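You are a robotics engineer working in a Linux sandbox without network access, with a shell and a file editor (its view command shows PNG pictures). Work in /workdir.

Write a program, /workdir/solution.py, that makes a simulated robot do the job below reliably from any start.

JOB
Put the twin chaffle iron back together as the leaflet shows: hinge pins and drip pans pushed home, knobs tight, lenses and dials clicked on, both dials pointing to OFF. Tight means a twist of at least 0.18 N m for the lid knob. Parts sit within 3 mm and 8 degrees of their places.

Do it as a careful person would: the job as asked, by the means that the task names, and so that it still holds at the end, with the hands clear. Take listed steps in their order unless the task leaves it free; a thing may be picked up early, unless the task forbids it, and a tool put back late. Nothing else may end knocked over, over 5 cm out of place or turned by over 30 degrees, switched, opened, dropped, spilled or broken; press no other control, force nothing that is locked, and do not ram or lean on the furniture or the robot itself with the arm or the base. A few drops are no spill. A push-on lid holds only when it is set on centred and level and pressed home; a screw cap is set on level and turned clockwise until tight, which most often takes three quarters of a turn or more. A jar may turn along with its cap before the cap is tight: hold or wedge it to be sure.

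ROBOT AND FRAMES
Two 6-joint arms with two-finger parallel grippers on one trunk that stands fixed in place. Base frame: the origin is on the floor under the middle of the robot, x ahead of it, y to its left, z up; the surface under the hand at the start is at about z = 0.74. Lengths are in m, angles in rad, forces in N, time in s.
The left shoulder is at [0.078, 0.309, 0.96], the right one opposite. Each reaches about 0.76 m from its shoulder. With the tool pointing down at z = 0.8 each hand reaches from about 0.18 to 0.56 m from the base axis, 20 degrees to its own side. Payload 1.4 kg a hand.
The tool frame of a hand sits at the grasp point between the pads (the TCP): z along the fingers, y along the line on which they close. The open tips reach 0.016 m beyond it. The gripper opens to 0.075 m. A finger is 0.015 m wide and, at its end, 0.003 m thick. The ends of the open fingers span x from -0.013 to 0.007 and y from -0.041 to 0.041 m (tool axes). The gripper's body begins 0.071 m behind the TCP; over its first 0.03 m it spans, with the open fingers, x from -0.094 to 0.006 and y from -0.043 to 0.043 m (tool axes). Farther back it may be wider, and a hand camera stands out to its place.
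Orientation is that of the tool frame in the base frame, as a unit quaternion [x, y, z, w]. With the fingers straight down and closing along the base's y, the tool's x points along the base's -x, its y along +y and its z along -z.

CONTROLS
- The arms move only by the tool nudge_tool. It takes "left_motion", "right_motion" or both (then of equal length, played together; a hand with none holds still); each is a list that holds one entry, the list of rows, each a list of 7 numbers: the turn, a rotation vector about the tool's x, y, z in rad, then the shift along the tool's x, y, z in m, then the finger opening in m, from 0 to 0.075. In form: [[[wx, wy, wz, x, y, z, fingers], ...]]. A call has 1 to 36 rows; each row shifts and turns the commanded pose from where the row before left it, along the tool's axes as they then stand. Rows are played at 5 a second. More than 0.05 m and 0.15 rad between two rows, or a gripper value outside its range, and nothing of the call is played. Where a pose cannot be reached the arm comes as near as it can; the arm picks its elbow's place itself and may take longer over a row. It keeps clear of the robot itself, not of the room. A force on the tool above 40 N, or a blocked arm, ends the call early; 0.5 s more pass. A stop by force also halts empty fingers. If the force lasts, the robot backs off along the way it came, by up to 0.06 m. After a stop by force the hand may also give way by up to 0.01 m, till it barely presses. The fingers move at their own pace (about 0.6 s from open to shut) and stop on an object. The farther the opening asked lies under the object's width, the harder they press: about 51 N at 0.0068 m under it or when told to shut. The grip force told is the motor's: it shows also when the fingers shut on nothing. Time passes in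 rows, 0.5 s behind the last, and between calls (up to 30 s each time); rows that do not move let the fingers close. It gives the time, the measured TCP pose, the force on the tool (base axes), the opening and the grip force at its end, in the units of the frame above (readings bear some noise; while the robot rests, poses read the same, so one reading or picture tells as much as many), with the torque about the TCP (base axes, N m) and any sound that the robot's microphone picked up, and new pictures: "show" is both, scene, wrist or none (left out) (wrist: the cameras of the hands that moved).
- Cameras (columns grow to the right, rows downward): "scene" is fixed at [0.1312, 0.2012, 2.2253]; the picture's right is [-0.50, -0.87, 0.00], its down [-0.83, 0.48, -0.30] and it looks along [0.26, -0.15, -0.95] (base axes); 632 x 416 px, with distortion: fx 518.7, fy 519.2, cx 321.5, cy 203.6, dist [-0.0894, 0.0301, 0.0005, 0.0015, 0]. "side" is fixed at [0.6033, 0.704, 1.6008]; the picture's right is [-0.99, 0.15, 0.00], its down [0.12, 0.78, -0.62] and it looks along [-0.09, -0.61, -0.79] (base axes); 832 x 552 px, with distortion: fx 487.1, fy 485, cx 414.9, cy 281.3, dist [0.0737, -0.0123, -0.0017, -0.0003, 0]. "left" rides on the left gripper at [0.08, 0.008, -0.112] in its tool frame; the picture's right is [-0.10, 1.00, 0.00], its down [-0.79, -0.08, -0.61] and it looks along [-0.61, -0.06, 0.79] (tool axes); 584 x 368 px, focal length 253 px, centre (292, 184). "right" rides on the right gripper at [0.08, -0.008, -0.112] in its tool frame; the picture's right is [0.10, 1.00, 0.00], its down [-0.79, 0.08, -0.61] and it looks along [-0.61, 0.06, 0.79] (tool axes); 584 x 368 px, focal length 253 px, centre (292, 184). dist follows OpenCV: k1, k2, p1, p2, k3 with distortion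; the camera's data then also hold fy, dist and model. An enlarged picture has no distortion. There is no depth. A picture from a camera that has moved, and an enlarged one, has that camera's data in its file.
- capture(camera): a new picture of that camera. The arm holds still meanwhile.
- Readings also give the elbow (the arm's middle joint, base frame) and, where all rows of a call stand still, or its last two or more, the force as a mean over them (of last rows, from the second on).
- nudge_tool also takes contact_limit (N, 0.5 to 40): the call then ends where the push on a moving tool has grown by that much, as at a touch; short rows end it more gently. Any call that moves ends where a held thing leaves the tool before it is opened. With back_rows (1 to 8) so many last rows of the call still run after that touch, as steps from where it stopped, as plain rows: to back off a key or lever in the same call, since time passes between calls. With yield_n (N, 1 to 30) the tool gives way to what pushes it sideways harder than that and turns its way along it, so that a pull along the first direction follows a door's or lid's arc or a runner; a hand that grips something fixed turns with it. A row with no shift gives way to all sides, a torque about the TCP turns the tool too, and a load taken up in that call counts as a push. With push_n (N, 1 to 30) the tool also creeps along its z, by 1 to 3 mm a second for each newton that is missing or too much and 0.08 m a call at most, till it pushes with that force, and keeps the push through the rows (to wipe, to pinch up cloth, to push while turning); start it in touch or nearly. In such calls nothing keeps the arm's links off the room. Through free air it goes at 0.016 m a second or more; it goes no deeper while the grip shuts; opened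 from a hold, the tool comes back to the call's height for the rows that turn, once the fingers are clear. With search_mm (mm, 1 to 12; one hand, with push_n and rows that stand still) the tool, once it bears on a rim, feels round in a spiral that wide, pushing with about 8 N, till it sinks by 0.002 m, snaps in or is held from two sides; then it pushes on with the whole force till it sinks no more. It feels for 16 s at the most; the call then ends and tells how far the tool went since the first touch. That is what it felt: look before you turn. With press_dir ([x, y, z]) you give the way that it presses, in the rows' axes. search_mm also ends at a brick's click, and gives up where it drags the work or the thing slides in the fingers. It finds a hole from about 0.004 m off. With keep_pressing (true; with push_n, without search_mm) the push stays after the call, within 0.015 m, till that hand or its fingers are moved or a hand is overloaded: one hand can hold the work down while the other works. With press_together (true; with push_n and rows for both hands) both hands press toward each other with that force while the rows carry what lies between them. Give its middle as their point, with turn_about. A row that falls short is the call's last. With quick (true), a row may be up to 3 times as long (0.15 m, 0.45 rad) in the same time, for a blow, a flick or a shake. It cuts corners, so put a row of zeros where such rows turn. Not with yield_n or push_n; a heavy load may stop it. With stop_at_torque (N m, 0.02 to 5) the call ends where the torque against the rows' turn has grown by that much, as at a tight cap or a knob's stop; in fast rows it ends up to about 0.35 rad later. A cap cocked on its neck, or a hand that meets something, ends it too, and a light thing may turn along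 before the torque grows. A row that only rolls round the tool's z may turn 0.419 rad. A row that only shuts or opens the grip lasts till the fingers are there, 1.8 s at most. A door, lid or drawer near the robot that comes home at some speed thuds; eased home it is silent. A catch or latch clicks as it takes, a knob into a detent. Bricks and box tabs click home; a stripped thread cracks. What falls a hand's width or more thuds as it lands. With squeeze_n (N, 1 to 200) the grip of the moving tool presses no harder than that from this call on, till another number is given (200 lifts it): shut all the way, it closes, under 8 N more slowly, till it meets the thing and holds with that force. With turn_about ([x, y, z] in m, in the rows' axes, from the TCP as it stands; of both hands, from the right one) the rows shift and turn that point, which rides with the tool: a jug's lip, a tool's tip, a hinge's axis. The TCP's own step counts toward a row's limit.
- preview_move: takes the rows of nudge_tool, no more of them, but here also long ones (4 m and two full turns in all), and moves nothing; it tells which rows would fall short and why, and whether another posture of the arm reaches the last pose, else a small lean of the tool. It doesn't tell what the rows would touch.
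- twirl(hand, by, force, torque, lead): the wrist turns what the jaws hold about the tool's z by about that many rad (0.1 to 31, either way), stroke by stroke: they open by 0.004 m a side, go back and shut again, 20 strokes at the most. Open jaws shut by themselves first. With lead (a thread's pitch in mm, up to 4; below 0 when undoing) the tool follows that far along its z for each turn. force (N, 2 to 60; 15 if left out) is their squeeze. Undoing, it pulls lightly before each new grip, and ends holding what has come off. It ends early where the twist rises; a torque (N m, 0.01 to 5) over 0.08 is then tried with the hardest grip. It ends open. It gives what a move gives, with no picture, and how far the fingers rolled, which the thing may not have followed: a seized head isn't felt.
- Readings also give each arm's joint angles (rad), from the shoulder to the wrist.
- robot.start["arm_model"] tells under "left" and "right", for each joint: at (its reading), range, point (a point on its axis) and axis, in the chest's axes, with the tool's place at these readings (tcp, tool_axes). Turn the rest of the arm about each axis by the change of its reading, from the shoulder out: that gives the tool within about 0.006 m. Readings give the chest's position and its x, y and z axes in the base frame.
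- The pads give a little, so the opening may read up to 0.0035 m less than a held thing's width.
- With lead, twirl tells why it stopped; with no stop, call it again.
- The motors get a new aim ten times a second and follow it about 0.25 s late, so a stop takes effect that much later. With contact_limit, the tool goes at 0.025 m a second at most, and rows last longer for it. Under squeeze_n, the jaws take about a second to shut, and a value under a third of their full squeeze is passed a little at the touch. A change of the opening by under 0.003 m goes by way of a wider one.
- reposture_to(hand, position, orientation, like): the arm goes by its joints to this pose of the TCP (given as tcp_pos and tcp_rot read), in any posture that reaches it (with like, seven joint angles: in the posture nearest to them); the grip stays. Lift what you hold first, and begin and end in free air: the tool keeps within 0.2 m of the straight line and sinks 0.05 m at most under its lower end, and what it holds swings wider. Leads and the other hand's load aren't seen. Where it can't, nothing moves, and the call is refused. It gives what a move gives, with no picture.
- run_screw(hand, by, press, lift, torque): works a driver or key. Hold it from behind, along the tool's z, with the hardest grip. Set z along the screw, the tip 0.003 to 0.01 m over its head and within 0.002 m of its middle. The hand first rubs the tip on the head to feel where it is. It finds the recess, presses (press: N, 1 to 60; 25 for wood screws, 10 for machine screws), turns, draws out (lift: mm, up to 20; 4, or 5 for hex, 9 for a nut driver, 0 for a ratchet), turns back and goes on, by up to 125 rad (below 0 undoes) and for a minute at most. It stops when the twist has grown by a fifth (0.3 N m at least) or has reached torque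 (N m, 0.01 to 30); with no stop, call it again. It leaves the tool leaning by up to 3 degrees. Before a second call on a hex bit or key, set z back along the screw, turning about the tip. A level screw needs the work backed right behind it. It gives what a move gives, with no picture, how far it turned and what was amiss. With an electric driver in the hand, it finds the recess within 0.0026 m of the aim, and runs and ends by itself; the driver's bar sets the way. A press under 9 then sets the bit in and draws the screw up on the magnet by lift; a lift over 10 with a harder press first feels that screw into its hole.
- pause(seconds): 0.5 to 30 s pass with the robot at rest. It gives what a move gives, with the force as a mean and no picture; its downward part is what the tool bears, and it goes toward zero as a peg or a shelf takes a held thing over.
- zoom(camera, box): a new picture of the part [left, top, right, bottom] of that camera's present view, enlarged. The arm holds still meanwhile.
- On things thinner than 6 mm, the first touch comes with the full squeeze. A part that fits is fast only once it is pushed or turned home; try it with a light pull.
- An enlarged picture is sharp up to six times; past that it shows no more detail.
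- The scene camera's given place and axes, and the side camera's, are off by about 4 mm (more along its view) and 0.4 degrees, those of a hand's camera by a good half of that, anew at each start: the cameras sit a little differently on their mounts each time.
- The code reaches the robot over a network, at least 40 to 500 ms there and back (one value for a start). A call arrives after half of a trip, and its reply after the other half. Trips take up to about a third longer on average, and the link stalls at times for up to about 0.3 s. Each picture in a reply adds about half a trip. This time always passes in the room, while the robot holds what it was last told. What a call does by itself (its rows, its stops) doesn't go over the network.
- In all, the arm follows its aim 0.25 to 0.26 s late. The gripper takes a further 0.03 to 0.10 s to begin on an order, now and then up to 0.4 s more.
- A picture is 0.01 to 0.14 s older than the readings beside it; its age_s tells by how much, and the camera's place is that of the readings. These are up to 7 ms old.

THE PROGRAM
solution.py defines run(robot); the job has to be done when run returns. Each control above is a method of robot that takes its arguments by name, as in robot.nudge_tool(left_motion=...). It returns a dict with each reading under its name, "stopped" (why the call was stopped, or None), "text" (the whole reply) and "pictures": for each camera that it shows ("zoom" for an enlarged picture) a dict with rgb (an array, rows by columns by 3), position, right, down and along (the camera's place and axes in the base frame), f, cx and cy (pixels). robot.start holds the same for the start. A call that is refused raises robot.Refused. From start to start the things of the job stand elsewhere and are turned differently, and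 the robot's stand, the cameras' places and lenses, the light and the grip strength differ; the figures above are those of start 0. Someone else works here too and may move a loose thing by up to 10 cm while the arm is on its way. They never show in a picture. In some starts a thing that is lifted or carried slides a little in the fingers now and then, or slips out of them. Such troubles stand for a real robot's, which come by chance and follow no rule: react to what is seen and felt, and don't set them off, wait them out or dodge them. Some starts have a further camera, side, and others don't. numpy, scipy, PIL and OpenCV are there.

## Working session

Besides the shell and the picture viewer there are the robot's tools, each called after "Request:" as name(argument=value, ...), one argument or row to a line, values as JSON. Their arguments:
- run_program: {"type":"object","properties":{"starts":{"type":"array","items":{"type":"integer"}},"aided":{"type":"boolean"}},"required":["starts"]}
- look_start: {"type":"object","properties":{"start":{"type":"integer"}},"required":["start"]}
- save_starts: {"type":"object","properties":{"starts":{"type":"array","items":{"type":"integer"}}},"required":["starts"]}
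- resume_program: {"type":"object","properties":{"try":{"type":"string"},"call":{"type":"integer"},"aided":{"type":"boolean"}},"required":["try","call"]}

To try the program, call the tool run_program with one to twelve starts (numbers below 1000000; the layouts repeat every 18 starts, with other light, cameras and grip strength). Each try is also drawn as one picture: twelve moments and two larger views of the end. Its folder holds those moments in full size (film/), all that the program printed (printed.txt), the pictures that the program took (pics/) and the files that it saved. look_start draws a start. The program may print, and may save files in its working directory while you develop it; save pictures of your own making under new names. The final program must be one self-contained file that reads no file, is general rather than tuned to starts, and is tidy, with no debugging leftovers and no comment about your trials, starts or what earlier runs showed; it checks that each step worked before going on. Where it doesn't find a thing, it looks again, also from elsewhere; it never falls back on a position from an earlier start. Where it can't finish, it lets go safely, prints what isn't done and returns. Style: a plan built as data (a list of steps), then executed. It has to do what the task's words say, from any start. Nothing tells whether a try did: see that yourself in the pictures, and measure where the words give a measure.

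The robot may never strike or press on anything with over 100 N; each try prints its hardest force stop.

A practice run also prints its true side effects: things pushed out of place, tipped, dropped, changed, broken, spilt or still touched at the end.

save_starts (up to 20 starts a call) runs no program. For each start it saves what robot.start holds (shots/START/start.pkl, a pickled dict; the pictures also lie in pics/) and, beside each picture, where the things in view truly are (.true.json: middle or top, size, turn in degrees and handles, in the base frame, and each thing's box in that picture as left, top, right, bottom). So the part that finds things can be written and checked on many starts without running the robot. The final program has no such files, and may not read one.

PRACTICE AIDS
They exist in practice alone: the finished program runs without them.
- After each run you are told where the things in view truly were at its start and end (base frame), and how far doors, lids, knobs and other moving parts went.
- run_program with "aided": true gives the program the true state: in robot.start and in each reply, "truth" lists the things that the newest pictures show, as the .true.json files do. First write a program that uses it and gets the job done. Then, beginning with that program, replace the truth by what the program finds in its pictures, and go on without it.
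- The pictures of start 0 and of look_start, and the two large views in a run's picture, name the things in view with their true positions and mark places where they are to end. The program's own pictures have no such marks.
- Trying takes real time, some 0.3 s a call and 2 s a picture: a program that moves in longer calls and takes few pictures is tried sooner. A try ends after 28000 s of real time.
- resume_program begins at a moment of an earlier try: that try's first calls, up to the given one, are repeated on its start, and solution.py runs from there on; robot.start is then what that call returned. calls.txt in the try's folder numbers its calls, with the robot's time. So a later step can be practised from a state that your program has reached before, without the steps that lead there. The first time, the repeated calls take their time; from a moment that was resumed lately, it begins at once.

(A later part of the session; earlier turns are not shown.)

```bash
cd /workdir; ls; ls dev src runs; wc -l src/* dev/*.py
```

```text
dev
pics
runs
shots
solution.py
src
start0
dev:
b.sh
common.py
e1.py
e2.py
e3.py
fit0.py
fr.py
k.py
kin.py
lib0.py
loc0.py
meas.py
t.py

runs:
002_start0
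003_start0
004_start0
004_start4
005_start0
005_start1
005_start2
005_start3
006_start0
006_start1
006_start2

src:
a_geom.py
b_shape_core.py
c_fit.py
  190 src/a_geom.py
  106 src/b_shape_core.py
  185 src/c_fit.py
   41 dev/common.py
   19 dev/e1.py
   32 dev/e2.py
   57 dev/e3.py
   44 dev/fit0.py
   29 dev/fr.py
   11 dev/k.py
   19 dev/kin.py
  100 dev/lib0.py
   84 dev/loc0.py
   25 dev/meas.py
   22 dev/t.py
  964 total
```

```bash
cd /workdir; cat src/a_geom.py src/b_shape_core.py
```

```text
"""Puts the twin chaffle iron together as its leaflet shows.

The scene camera maps the table top and finds the parts. The speckles of that map and the
edges of the iron tell each hand camera where it truly is, which corrects the arms' readings.
Every part is measured in the fingers, set in place by feel, and looked at afterwards.
"""
import math
from dataclasses import dataclass, field

import cv2
import numpy as np

cv2.setNumThreads(1)

MM = 1e-3
DEG = math.pi / 180
TABLE = 0.74
UP = np.array([0.0, 0.0, 1.0])


class Setback(Exception):
    """A move or a check did not come off; the step may be tried anew."""


# ---------------------------------------------------------------- poses

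def unit(v):
    v = np.asarray(v, float)
    return v / np.maximum(np.linalg.norm(v, axis=-1, keepdims=True), 1e-12)


def wrap(angle):
    return (angle + math.pi) % (2 * math.pi) - math.pi


def rotation(vector):
    return cv2.Rodrigues(np.asarray(vector, float).reshape(3, 1))[0]


def rotation_vector(matrix):
    sine = 0.5 * np.array([matrix[2, 1] - matrix[1, 2], matrix[0, 2] - matrix[2, 0], matrix[1, 0] - matrix[0, 1]])
    size, cosine = np.linalg.norm(sine), 0.5 * (np.trace(matrix) - 1)
    if cosine < -0.9:
        return cv2.Rodrigues(np.ascontiguousarray(matrix))[0].ravel()
    return sine * (math.atan2(size, cosine) / size if size > 1e-12 else 1.0)


def turn(axis, angle):
    """4 x 4 turns about the x, y or z axis (0, 1, 2), for one angle or an array of them."""
    angle = np.asarray(angle, float)
    out = np.zeros(angle.shape + (4, 4))
    i, j = (axis + 1) % 3, (axis + 2) % 3
    out[..., axis, axis] = out[..., 3, 3] = 1
    out[..., i, i] = out[..., j, j] = np.cos(angle)
    out[..., j, i] = np.sin(angle)
    out[..., i, j] = -out[..., j, i]
    return out


def shift(x, y=None, z=None):
    out = np.eye(4)
    out[:3, 3] = x if y is None else (x, y, z)
    return out


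def flat_pose(x, y, z, yaw):
    return shift(x, y, z) @ turn(2, yaw)


def inverse(pose):
    out = np.eye(4)
    out[:3, :3] = pose[:3, :3].T
    out[:3, 3] = -pose[:3, :3].T @ pose[:3, 3]
    return out


def apply(pose, points):
    return np.asarray(points, float) @ pose[:3, :3].T + pose[:3, 3]


def yaw_of(pose):
    return math.atan2(pose[1, 0] - pose[0, 1], pose[0, 0] + pose[1, 1])


def tilt_of(pose):
    return math.acos(min(1.0, max(-1.0, pose[2, 2])))


def twisted(pose, twist):
    """The pose shifted by twist[:3] and turned about its own origin by twist[3:], in outer axes."""
    out = pose.copy()
    out[:3, :3] = rotation(twist[3:]) @ pose[:3, :3]
    out[:3, 3] += twist[:3]
    return out


def twist_between(start, end):
    return np.r_[end[:3, 3] - start[:3, 3], rotation_vector(end[:3, :3] @ start[:3, :3].T)]


def lever(arms):
    """Matrices that take a twist about an origin to the motion of points at these offsets."""
    arms = np.asarray(arms, float)
    out = np.zeros(arms.shape[:-1] + (3, 6))
    for i in range(3):
        j, k = (i + 1) % 3, (i + 2) % 3
        out[..., i, i] = 1
        out[..., i, 3 + j] = arms[..., k]
        out[..., i, 3 + k] = -arms[..., j]
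    return out


def carry_twist(offset):
    """Takes a twist about one origin to the same motion about an origin at this offset."""
    out = np.eye(6)
    out[:3] = lever(offset)
    return out


def spread(shift_mm, turn_deg, axes=None):
    """Covariance of a twist with these standard deviations along and about the given axes."""
    sd = np.r_[np.broadcast_to(shift_mm, 3) * MM, np.broadcast_to(turn_deg, 3) * DEG]
    frame = np.kron(np.eye(2), np.eye(3) if axes is None else axes[:3, :3])
    return frame @ np.diag(sd ** 2) @ frame.T


def line(start, end, steps):
    twist = twist_between(start, end)
    return [twisted(start, twist * (i + 1) / steps) for i in range(steps)]


# ---------------------------------------------------------------- arm kinematics

JOINT_LOW = np.array([-2.583, -1.535, 0.035, -1.535, 0.035, -2.059])
JOINT_HIGH = np.array([3.019, 2.059, 3.054, 1.535, 3.106, 2.059])
UPPER_ARM, FOREARM, ELBOW_BEND = 0.264, math.hypot(0.245, 0.06), math.atan2(0.06, 0.245)
WRIST_LINK, TOOL_OFFSET = 0.074, np.array([0.044, 0.0, 0.1663])
LINK_OFFSETS = [shift(0.02, 0, 0), shift(0, 0, UPPER_ARM), shift(-0.06, 0, 0.245), shift(0, 0, WRIST_LINK),
                np.eye(4), shift(TOOL_OFFSET)]
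JOINT_AXES = (2, 1, 1, 1, 0, 2)
POINTING_DOWN = np.diag([-1.0, 1.0, -1.0, 1.0])


def shoulder(side):
    """Side is 1 for the left arm and -1 for the right."""
    return np.array([0.06, 0.3 * side, 0.96])


def chain(side, joints):
    """Tool pose, joint positions and joint axes."""
    signs = (-side, 1, 1, 1, -side, -side)
    pose, points, axes = shift(shoulder(side)), np.zeros((6, 3)), np.zeros((6, 3))
    for i, axis in enumerate(JOINT_AXES):
        points[i], axes[i] = pose[:3, 3], signs[i] * pose[:3, axis]
        pose = pose @ turn(axis, signs[i] * (joints[i] - (math.pi / 2 if i == 4 else 0))) @ LINK_OFFSETS[i]
    return pose, points, axes


def jacobian(points, axes, at):
    return np.vstack([np.cross(axes, at - points).T, axes.T])


def solve_joints(side, poses):
    """Joint angles for one tool pose or an array of them; NaN where it is out of reach."""
    turns = poses[..., :3, :3]
    wrist = poses[..., :3, 3] - turns @ TOOL_OFFSET - shoulder(side)
    swing = np.arctan2(wrist[..., 1], wrist[..., 0])
    local = turn(2, -swing)[..., :3, :3] @ turns
    pitch = np.arctan2(local[..., 0, 2], local[..., 2, 2]) % (2 * math.pi)
    lean = -np.arcsin(np.clip(local[..., 1, 2], -1, 1))
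    roll = np.arctan2(local[..., 1, 0], local[..., 1, 1])
    out = np.hypot(wrist[..., 0], wrist[..., 1]) - 0.02 - WRIST_LINK * np.sin(pitch)
    up = wrist[..., 2] - WRIST_LINK * np.cos(pitch)
    cosine = (out ** 2 + up ** 2 - UPPER_ARM ** 2 - FOREARM ** 2) / (2 * UPPER_ARM * FOREARM)
    elbow = np.arccos(np.where(np.abs(cosine) <= 1, cosine, np.nan))
    lift = np.arctan2(out, up) - np.arctan2(FOREARM * np.sin(elbow), UPPER_ARM + FOREARM * np.cos(elbow))
    return np.stack([-side * swing, lift, elbow + ELBOW_BEND, pitch - lift - elbow - ELBOW_BEND,
                     math.pi / 2 - side * lean, -side * roll], -1)


def joint_room(joints):
    """How far the joints are from their ends and the elbow from straight; negative if beyond."""
    room = np.minimum(joints - JOINT_LOW, JOINT_HIGH - joints).min(-1)
    return np.nan_to_num(np.minimum(room, 0.5 * (joints[..., 2] - ELBOW_BEND - 0.15)), nan=-1.0)


def hand_turn(heading, tilt):
    """Fingers down with the camera at the back, leaning by tilt toward the heading."""
    return turn(2, heading) @ turn(1, -np.asarray(tilt, float)) @ POINTING_DOWN


# ---------------------------------------------------------------- shapes

class Shape:
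    """A thing in its own frame, given in mm: solids that hide and block, and edges that show in pictures."""
    SKIN = 0.35 * MM

    def __init__(self, spacing):
        self.spacing = spacing
        self.tubes, self.blocks, self.corners, self.barrels = [], [], [], []
        self.marks = np.zeros((0, 7))

    def tube(self, x, y, inner, outer, low, high):
        self.tubes.append(np.array([x, y, inner, outer, low, high]) * MM)

    def prism(self, axis, outline, low, high):
        """A convex solid: an outline in the two other axes (in cyclic order), drawn out along this axis."""
        outline = np.array(outline, float)
        order = np.argsort([(axis + 1) % 3, (axis + 2) % 3, axis])
        sides = unit((np.roll(outline, -1, 0) - outline)[:, ::-1] * (1, -1))
        sides *= np.sign((sides * (outline - outline.mean(0))).sum(1))[:, None]
        normals = np.vstack([np.c_[sides, np.zeros(len(sides))], [0, 0, 1], [0, 0, -1]])[:, order]
        self.blocks.append((normals, np.r_[(sides * outline).sum(1), high, -low] * MM))
        ends = [np.c_[outline, np.full(len(outline), end)][:, order] for end in (low, high)]
        self.corners.append(np.vstack(ends) * MM)
        return ends

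    def block(self, xs, ys, zs):
        return self.prism(2, [(xs[0], ys[0]), (xs[1], ys[0]), (xs[1], ys[1]), (xs[0], ys[1])], *zs)

    def mark(self, points, tangents, weight):
        self.marks = np.vstack([self.marks, np.c_[points * MM, tangents, np.full(len(points), weight)]])

    def stroke(self, start, end, weight=1.0):
        start, end = np.array(start, float), np.array(end, float)
        count = max(2, round(np.linalg.norm(end - start) / self.spacing))
        share = (np.arange(count)[:, None] + 0.8) / (count + 0.6)
        self.mark(start + share * (end - start), np.tile(unit(end - start), (count, 1)), weight)

    def frame(self, ends, weight=1.0):
        """Marks all edges of a prism."""
        for i in range(len(ends[0])):
            self.stroke(ends[0][i], ends[1][i], weight)
            for end in ends:
                self.stroke(end[i - 1], end[i], weight)

    def circle(self, centre, radius, weight=1.0, axis=2):
        count = max(8, round(2 * math.pi * radius / self.spacing))
        angle = np.arange(count) * 2 * math.pi / count
        radial = np.roll(np.c_[np.zeros(count), np.cos(angle), np.sin(angle)], axis, 1)
        self.mark(np.array(centre) + radius * radial, np.cross(np.eye(3)[axis], radial), weight)

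    def barrel(self, start, end, radius, end_radius=None, weight=1.0):
        """A round surface whose outline depends on where it is seen from."""
        ends = np.array([start, end], float) * MM
        count = max(2, round(np.linalg.norm(ends[1] - ends[0]) / (self.spacing * MM)))
        self.barrels.append((ends, radius * MM, (radius if end_radius is None else end_radius) * MM, weight, count))

    def rounded(self, centre, radius, fillet, weight=1.0):
        """A rounded rim (a torus about z) whose outline depends on where it is seen from."""
        self.rims = getattr(self, "rims", [])
        self.rims.append((np.array(centre) * MM, radius * MM, fillet * MM, weight, max(8, round(2 * math.pi * (radius + abs(fillet)) / self.spacing))))

    def edges(self, eye):
        marks = [self.marks]
        for (start, end), first, last, weight, count in self.barrels:
            axis = unit(end - start)
            toward = unit(eye - start - axis * ((eye - start) @ axis))
            sine = min(first / max((eye - start) @ toward, 1e-6), 0.9)
            share = (np.arange(count)[:, None] + 0.8) / (count + 0.6)
            for hand in (1, -1):
                out = hand * np.cross(axis, toward) * math.sqrt(1 - sine ** 2) + toward * sine
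                a, b = start + first * out, end + last * out
                marks.append(np.c_[a + share * (b - a), np.tile(np.r_[unit(b - a), weight], (count, 1))])
        for centre, radius, fillet, weight, count in getattr(self, "rims", []):
            angle = np.arange(count) * 2 * math.pi / count
            radial = np.c_[np.cos(angle), np.sin(angle), np.zeros(count)]
            tangent, core = np.cross(UP, radial), centre + radius * radial
            out = unit(np.cross(tangent, eye - core))
            out *= np.sign((out * radial).sum(1, keepdims=True) + 1e-9)
            marks.append(np.c_[core + fillet * out, tangent, np.full(count, weight)])
        marks = np.vstack(marks)
        return marks[:, :3], marks[:, 3:6], marks[:, 6]

    def hides(self, points, eye):
        """Which of the points a solid hides from the eye."""
        way = eye - points
        way = np.where(np.abs(way) < 1e-9, 1e-9, way)
        hidden = np.zeros(len(points), bool)
        for normals, limits in self.blocks:
            rate = way @ normals.T
            cross = (limits - self.SKIN - points @ normals.T) / np.where(np.abs(rate) < 1e-12, 1e-12, rate)
            hidden |= np.where(rate < 0, cross, 0).max(1, initial=0) < np.where(rate > 0, cross, 1).min(1, initial=1)
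        level = (way[:, :2] ** 2).sum(1)
        for x, y, inner, outer, low, high in self.tubes:
            offset = points[:, :2] - (x, y)
            middle = -(offset * way[:, :2]).sum(1) / level
            miss = (offset ** 2).sum(1) / level - middle ** 2
            half = np.sqrt(np.maximum((outer - self.SKIN) ** 2 / level - miss, 0))
            a, b = (low + self.SKIN - points[:, 2]) / way[:, 2], (high - self.SKIN - points[:, 2]) / way[:, 2]
            enter = np.maximum(np.maximum(np.minimum(a, b), middle - half), 0)
            leave = np.minimum(np.minimum(np.maximum(a, b), middle + half), 1)
            bore = np.sqrt(np.maximum((inner + self.SKIN) ** 2 / level - miss, 0)) * (inner > 0)
            hidden |= (enter < leave) & ((enter < middle - bore) | (leave > middle + bore))
        return hidden
```

```bash
cd /workdir; cat src/c_fit.py; cat dev/common.py dev/lib0.py dev/b.sh
```

```text
# ---------------------------------------------------------------- pictures and edge fitting

class View:
    """A picture without distortion and the pose of its camera (axes: right, down, along)."""

    def __init__(self, picture, pose=None):
        self.rgb = np.ascontiguousarray(picture["rgb"], np.uint8)
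        self.focal = float(picture["f"])
        self.centre = np.array([picture["cx"], picture["cy"]], float) - 0.5
        self.size = np.array(self.rgb.shape[1::-1])
        self.pose = given_pose(picture) if pose is None else pose

    def project(self, points):
        local = apply(inverse(self.pose), points)
        depth = np.maximum(local[..., 2], 1e-3)
        return local[..., :2] / depth[..., None] * self.focal + self.centre, depth

    def motion(self, points):
        """Pixels per metre for small moves of the points."""
        pixels, depth = self.project(points)
        axes = self.pose[:3, :3].T
        slope = (pixels - self.centre) / self.focal
        return (axes[:2] - slope[..., None] * axes[2]) * (self.focal / depth)[..., None, None]

    def rays(self, pixels):
        slope = (np.asarray(pixels, float) - self.centre) / self.focal
        return np.concatenate([slope, np.ones(slope.shape[:-1] + (1,))], -1) @ self.pose[:3, :3].T

    def on_plane(self, pixels, height):
        rays = self.rays(pixels)
        return self.pose[:3, 3] + rays * (height - self.pose[2, 3]) / np.minimum(rays[..., 2:], -1e-6)

    def inside(self, pixels, border=0):
        return np.all((pixels >= border) & (pixels <= self.size - 1 - border), -1)


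def given_pose(picture):
    axes = np.column_stack([picture[k] for k in ("right", "down", "along")]).astype(float)
    left, _, right = np.linalg.svd(axes)
    pose = shift(np.asarray(picture["position"], float))
    pose[:3, :3] = left @ right
    return pose


def tone(rgb):
    """Channels in which a step between two dark surfaces counts about as much as between bright ones."""
    root = np.sqrt(rgb.astype(np.float32) + 4)
    return cv2.transform(root, np.array([[0.33, 0.34, 0.33], [0.5, 0, -0.5], [-0.35, 0.7, -0.35]], np.float32))


@dataclass
class Fit:
    """A fitted pose, its covariance, the share of the expected edges that was seen, and their number."""
    pose: np.ndarray
    cover: np.ndarray
    seen: float
    count: int


class EdgeSet:
    """The edges of a shape that one view should show at a pose."""
    HALF_STEP = 0.35

    def __init__(self, view, shape, pose, others):
        eye = view.pose[:3, 3]
        points, tangents, self.weight = shape.edges(apply(inverse(pose), eye))
        self.local = points
        points, tangents = apply(pose, points), tangents @ pose[:3, :3].T
        pixels, depth = view.project(points)
        keep = view.inside(pixels, 3) & (depth > 0.02)
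        for solid, place in [(shape, pose), *others]:
            back = inverse(place)
            keep[keep] = ~solid.hides(apply(back, points[keep]), apply(back, eye))
        motion = view.motion(points)
        along = np.einsum("nij,nj->ni", motion, tangents)
        length = np.linalg.norm(along, axis=1) * depth / view.focal
        keep &= length > 0.2
        along = unit(along[keep])
        self.view, self.local, self.pixels, self.depth = view, self.local[keep], pixels[keep], depth[keep]
        self.weight = self.weight[keep] * np.minimum(length[keep], 1)
        self.along, self.normal = along, along[:, ::-1] * (1, -1)
        self.slope = motion[keep] @ lever(points[keep] - pose[:3, 3])

    def scorer(self, blur, reach):
        """A function that rates twists by how well the edges then lie on steps in the picture."""
        low = np.maximum(self.pixels.min(0) - reach - 4 * blur, 0).astype(int)
        high = np.minimum(self.pixels.max(0) + reach + 4 * blur + 1, self.view.size).astype(int)
        scale = min(1.0, 1.2 / blur)
        crop = tone(self.view.rgb[low[1]:high[1], low[0]:high[0]])
        size = np.maximum(np.round((high - low) * scale).astype(int), 2)
        crop = cv2.GaussianBlur(cv2.resize(crop, tuple(size), interpolation=cv2.INTER_AREA), (0, 0), 0.9)
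        du, dv = cv2.Sobel(crop, -1, 1, 0, scale=0.3), cv2.Sobel(crop, -1, 0, 1, scale=0.3)
        tensor = np.dstack([(du * du).sum(2), 2 * (du * dv).sum(2), (dv * dv).sum(2)])
        pick = slice(None, None, max(1, len(self.pixels) // 160))
        scale = size / (high - low)
        start = ((self.pixels[pick] - low + 0.5) * scale - 0.5).astype(np.float32)
        slope = (self.slope[pick] * scale[:, None]).astype(np.float32)
        nx, ny = self.normal[pick].T
        form = np.stack([nx * nx - ny * ny, 2 * nx * ny, ny * ny - nx * nx], -1).astype(np.float32)
        weight = self.weight[pick] * len(self.pixels) / len(start)

        def rate(twists):
            at = start + (twists.astype(np.float32) @ slope.reshape(-1, 6).T).reshape(len(twists), -1, 2)
            power = np.einsum("snk,nk->sn", cv2.remap(tensor, at, None, cv2.INTER_LINEAR), form)
            step = np.sqrt(np.maximum(power, 0))
            return (step / (step + 2 * self.HALF_STEP)) @ weight
        return rate

    def steps(self, reach):
        """Offsets (pixels along the normals) and strengths of the steps near each edge point."""
        stride = max(0.75, self.view.focal / self.depth.mean() * 0.1 * MM)
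        offsets = np.arange(-math.ceil(reach / stride) - 3, math.ceil(reach / stride) + 4) * stride
        line_up = self.pixels[:, None] + offsets[:, None] * self.normal[:, None]
        profile = 0
        for aside in (-2, -1, 0, 1, 2):
            at = (line_up + aside * stride * self.along[:, None]).astype(np.float32)
            sample = cv2.remap(self.view.rgb, at, None, cv2.INTER_LINEAR, borderMode=cv2.BORDER_REPLICATE)
            profile = profile + 0.2 * sample.astype(np.float32)
        toned = tone(profile)
        step = np.linalg.norm(toned[:, 3:-1] + toned[:, 4:] - toned[:, 1:-3] - toned[:, :-4], axis=2) / 2
        sharp = np.linalg.norm(2 * (profile[:, 3:-1] - profile[:, 1:-3]) + profile[:, 4:] - profile[:, :-4], axis=2)
        before, here, after = sharp[:, :-2], sharp[:, 1:-1], sharp[:, 2:]
        peak = (here > before) & (here >= after)
        fine = 0.5 * (before - after) / np.minimum(before - 2 * here + after, -1e-6)
        step = step[:, 1:-1]
        return offsets[3:-3] + np.where(peak, fine, 0) * stride, peak * step ** 2 / (step ** 2 + self.HALF_STEP ** 2)


def search_pose(sets, cover, pose_offset):
    """The twist within the prior that lays the edges best on the pictures, found by sampling."""
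    random = np.random.default_rng(0)
    values, vectors = np.linalg.eigh(cover)
    root = vectors * np.sqrt(np.maximum(values, 0))
    centre = np.linalg.lstsq(root, pose_offset, rcond=None)[0]
    total = sum(s.weight.sum() for s in sets)
    reaches = [np.sqrt((np.einsum("nij,jk->nik", s.slope, root) ** 2).sum((1, 2))).mean() for s in sets]
    best, width = np.zeros((1, 6)) + centre, 1.2
    for share in (0.25, 0.12, 0.06):
        raters = [s.scorer(max(1.0, r * share), 3 * r) for s, r in zip(sets, reaches)]
        for _ in range(2):
            draws = np.vstack([best, best[random.integers(len(best), size=300)] + width * random.normal(size=(300, 6))])
            score = sum(rate(draws @ root.T) for rate in raters) / total - 0.002 * ((draws - centre) ** 2).sum(1)
            best, width = draws[np.argsort(-score)[:12]], width * 0.55
    return root @ best[0]


def fit_pose(views, shape, prior, cover, others=(), search=True, start=None):
    """Fits a shape's pose to its edges in the views, from a prior pose with this twist covariance."""
    pose = prior if start is None else start
    known = np.linalg.inv(cover)

    def edge_sets():
        sets = [EdgeSet(view, shape, pose, others) for view in views]
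        return [s for s in sets if len(s.pixels) >= 4]

    sets = edge_sets()
    if sets and search:
        pose = twisted(pose, search_pose(sets, cover, twist_between(pose, prior)))
        sets = edge_sets()
    info, seen, count = known, 0.0, 0
    for gates in ((0.9, 0.7, 0.5), (0.45, 0.3, 0.25, 0.25)):
        if not sets:
            break
        offset, twist, found = twist_between(prior, pose), np.zeros(6), []
        for s in sets:
            per_mm = np.maximum(s.view.focal / s.depth * MM, 2.4)[:, None]
            found.append((np.einsum("ni,nij->nj", s.normal, s.slope), per_mm, *s.steps(2.5 * gates[0] * per_mm.mean())))
        for gate in gates:
            info, pull, hit = known.copy(), -known @ offset, 0.0
            for s, (slope, per_mm, offsets, strength) in zip(sets, found):
                trust = strength * np.exp(-0.5 * ((offsets - (slope @ twist)[:, None]) / (gate * per_mm)) ** 2)
                rows, choice = np.arange(len(trust)), trust.argmax(1)
                weight = s.weight * trust[rows, choice]
                hit += weight.sum()
                weight = weight / (0.3 * per_mm[:, 0]) ** 2
                info += slope.T @ (slope * weight[:, None])
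                pull += slope.T @ (weight * offsets[rows, choice])
            twist = np.linalg.solve(info, pull)
        pose = twisted(pose, twist)
        seen, count = hit / sum(s.weight.sum() for s in sets), sum(len(s.pixels) for s in sets)
        if gates[-1] > 0.25:
            sets = edge_sets()
    return Fit(pose, np.linalg.inv(info), seen, count)

import pickle, json, numpy as np, cv2, glob
from PIL import Image
def load_start(s):
    return pickle.load(open(f'/workdir/shots/{s}/start.pkl','rb'))
def truth(s):
    out=[]
    for c in ['scene','side','left','right']:
        try: t=json.load(open(f'/workdir/shots/{s}/pics/000_{c}.true.json'))['things']
        except Exception: continue
        for a in t:
            if not any(b['name']==a['name'] and b['centre']==a['centre'] for b in out): out.append(a)
    return out
def project(p,P):
    P=np.asarray(P,float)-np.asarray(p['position'])
    x=P@np.asarray(p['right']); y=P@np.asarray(p['down']); z=P@np.asarray(p['along'])
    x=x/z;y=y/z
    if 'dist' in p:
        k1,k2,p1,p2,k3=p['dist']; r2=x*x+y*y
        g=1+k1*r2+k2*r2*r2+k3*r2**3
        x,y=x*g+2*p1*x*y+p2*(r2+2*x*x), y*g+p1*(r2+2*y*y)+2*p2*x*y
    return np.stack([p['f']*x+p['cx'],p.get('fy',p['f'])*y+p['cy']],-1)
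def rectify(p,z,x0,x1,y0,y1,res):
    xs=np.arange(x1,x0,-res); ys=np.arange(y1,y0,-res)
    X,Y=np.meshgrid(xs,ys,indexing='ij')
    uv=project(p,np.stack([X,Y,np.full_like(X,z)],-1)).astype(np.float32)
    return cv2.remap(p['rgb'],uv[...,0]-0.5,uv[...,1]-0.5,cv2.INTER_CUBIC)
def loadpic(path):
    p=json.load(open(path.replace('.png','.json')))
    p={k:(np.array(v) if isinstance(v,list) else v) for k,v in p.items()}
    p['rgb']=np.array(Image.open(path).convert('RGB'))
    return p
def sheet(ims,cols,path,scale=1.0,gamma=1.0):
    ims=[cv2.resize(i,None,fx=scale,fy=scale,interpolation=cv2.INTER_AREA) if scale!=1 else i for i in ims]
    H=max(i.shape[0] for i in ims); W=max(i.shape[1] for i in ims)
    rows=(len(ims)+cols-1)//cols
    o=np.zeros((rows*H,cols*W,3),np.uint8)
    for k,i in enumerate(ims):
        if i.ndim==2: i=np.dstack([i]*3)
        o[k//cols*H:k//cols*H+i.shape[0],k%cols*W:k%cols*W+i.shape[1]]=i
    if gamma!=1: o=(255*(o/255.)**gamma).astype(np.uint8)
    Image.fromarray(o).save(path)
import numpy as np, pickle, time, os, sys
from scipy.spatial.transform import Rotation as Rot
from PIL import Image
np.set_printoptions(precision=4,suppress=True,linewidth=160)
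def rotv(v): return Rot.from_rotvec(v).as_matrix()
def vrot(R): return Rot.from_matrix(R).as_rotvec()
def Rz(a): return rotv([0,0,a])
def Ry(a): return rotv([0,a,0])
def Rx(a): return rotv([a,0,0])
DOWN=np.diag([-1.,1,-1])
def ori(az,tilt,roll):
    """tool leaning outward by tilt toward azimuth az, rolled about its z"""
    return Rz(az)@Ry(-tilt)@DOWN@Rz(roll)
class Arm:
    def __init__(s,robot,name):
        s.robot=robot; s.n=name; s.r=robot.start
        s.cp,s.cR=s.pose(); s.w=s.r[name+'_width']; s.w=min(s.w,0.075)
        s.sh=np.array([0.06,0.3 if name=='left' else -0.3])
    def pose(s):
        return np.array(s.r[s.n+'_tcp_pos']),Rot.from_quat(s.r[s.n+'_tcp_rot']).as_matrix()
    def az(s,p): return np.arctan2(p[1]-s.sh[1],p[0]-s.sh[0])
    def rows(s,p,R,w=None,step=0.03,astep=0.12,hold=0,n=None):
        w=s.w if w is None else w
        p=np.array(p,float); dv=vrot(s.cR.T@R)
        if n is None: n=int(max(1,np.ceil(np.linalg.norm(p-s.cp)/step),np.ceil(np.linalg.norm(dv)/astep)))
        out=[];Rc=s.cR
        for i in range(n):
            out.append([*(dv/n),*(Rc.T@(p-s.cp)/n),w]); Rc=Rc@rotv(dv/n)
        out+=[[0,0,0,0,0,0,w]]*hold
        s.cp,s.cR,s.w=p,R,w
        return [[float(x) for x in r] for r in out]
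    def send(s,rows,**kw):
        for i in range(0,len(rows),36):
            s.r=s.robot.nudge_tool(**{s.n+'_motion':[rows[i:i+36]]},**kw)
        return s.r
    def go(s,p,R=None,w=None,step=0.03,astep=0.12,hold=0,n=None,**kw):
        R=s.cR if R is None else R
        return s.send(s.rows(p,R,w,step,astep,hold,n),**kw)
    def rep(s,tag=''):
        p,R=s.pose()
        print(tag,s.n,'t',s.r['time'],'p',p,'err mm',np.round((p-s.cp)*1e3,1),'deg',np.round(np.degrees(vrot(R@s.cR.T)),2),'F',s.r[s.n+'_wrist_force'],'M',s.r[s.n+'_moment'],'w',s.r[s.n+'_width'],s.r[s.n+'_gripper_force'],s.r['stopped'] or '')
def save(name,obj):
    pickle.dump(obj,open(name+'.pkl','wb'))
def png(name,r,cam):
    p=r['pictures'][cam]; Image.fromarray(p['rgb']).save(name+'.png'); save(name,p); return p
QLO=np.array([-2.583,-1.535,0.035,-1.535,0.035,-2.059]); QHI=np.array([3.019,2.059,3.054,1.535,3.106,2.059])
L1,L2,BEND=0.264,np.hypot(0.245,0.06),np.arctan2(0.06,0.245)
def fk(side,q):
    sg=1 if side=='left' else -1
    A=Rz(-sg*q[0]); p=np.array([0.06,0.3*sg,0.96])+A@[0.02,0,0]
    A=A@Ry(q[1]); p=p+A@[0,0,0.264]
    A=A@Ry(q[2]); p=p+A@[-0.06,0,0.245]
    A=A@Ry(q[3]); p=p+A@[0,0,0.074]
    A=A@Rx(-sg*(q[4]-np.pi/2))@Rz(-sg*q[5])
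    return p+A@[0.044,0,0.1663],A
def ik(side,p,R):
    sg=1 if side=='left' else -1
    w=np.asarray(p)-R@[0.044,0,0.1663]-[0.06,0.3*sg,0.96]
    a=np.arctan2(w[1],w[0]); M=Rz(-a)@R
    pitch,yaw,roll=Rot.from_matrix(M).as_euler('YXZ')
    if pitch<0: pitch+=2*np.pi
    r=np.hypot(w[0],w[1])-0.02-0.074*np.sin(pitch); h=w[2]-0.074*np.cos(pitch)
    c=(r*r+h*h-L1*L1-L2*L2)/(2*L1*L2)
    if abs(c)>1: return None
    e=np.arccos(c); q1=np.arctan2(r,h)-np.arctan2(L2*np.sin(e),L1+L2*np.cos(e))
    q=np.array([-sg*a,q1,e+BEND,pitch-q1-e-BEND,np.pi/2-sg*yaw,-sg*roll])
    return q
def okq(q,m=0.03): return q is not None and np.all(q>QLO+m) and np.all(q<QHI-m)
def joints(r,n): return np.array(r[n+'_joint angles'])[[0,1,3,4,5,6]]
def jgo(A,p,R,w=None,speed=0.04,hold=0,**kw):
    q0=ik(A.n,A.cp,A.cR); q1=ik(A.n,p,R)
    assert q1 is not None,('unreachable',p)
    P=[fk(A.n,q0+(q1-q0)*t) for t in np.linspace(0,1,21)]
    d=sum(np.linalg.norm(a[0]-b[0]) for a,b in zip(P,P[1:])); an=sum(np.linalg.norm(vrot(a[1].T@b[1])) for a,b in zip(P,P[1:]))
    n=int(max(1,np.ceil(d/speed),np.ceil(an/0.12)))
    rows=[]
    for i in range(1,n+1):
        a,b=fk(A.n,q0+(q1-q0)*i/n); rows+=A.rows(a,b,w,step=0.049,astep=0.149)
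    rows+=[[0,0,0,0,0,0,A.w]]*hold
    return A.send(rows,**kw)
def project(p,P):
    P=np.asarray(P,float)-np.asarray(p['position'])
    x=P@np.asarray(p['right']); y=P@np.asarray(p['down']); z=P@np.asarray(p['along'])
    x=x/z;y=y/z
    if 'dist' in p:
        k1,k2,p1,p2,k3=p['dist']; r2=x*x+y*y
        g=1+k1*r2+k2*r2*r2+k3*r2**3
        x,y=x*g+2*p1*x*y+p2*(r2+2*x*x), y*g+p1*(r2+2*y*y)+2*p2*x*y
    return np.stack([p['f']*x+p['cx'],p.get('fy',p['f'])*y+p['cy']],-1)
def zoomat(robot,cam,pic,P,k):
    u,v=project(pic,P); H,W=pic['rgb'].shape[:2]
    w,h=W/k/2,H/k/2
    u=np.clip(u,w,W-w); v=np.clip(v,h,H-h)
    return robot.zoom(camera=cam,box=[int(round(x)) for x in (u-w,v-h,u+w,v+h)])
def park(A):
    sg=1 if A.n=='left' else -1
    a=sg*1.3; p=np.array([0.06+0.22*np.cos(a),0.3*sg+0.22*np.sin(a),1.0])
    return jgo(A,p,ori(a,0,0))
BODY=np.array([[0.08,0,-0.112],[0.08,0.02,-0.112],[0.08,-0.02,-0.112],[-0.094,0.045,-0.071],[-0.094,-0.045,-0.071],[0.006,0.045,-0.071],[0.006,-0.045,-0.071],[0,0.04,0.016],[0,-0.04,0.016]])
def low(p,R): return (p+BODY@R.T)[:,2].min()
#!/bin/bash
cd /workdir/dev; cat "$@" > ../solution.py
```

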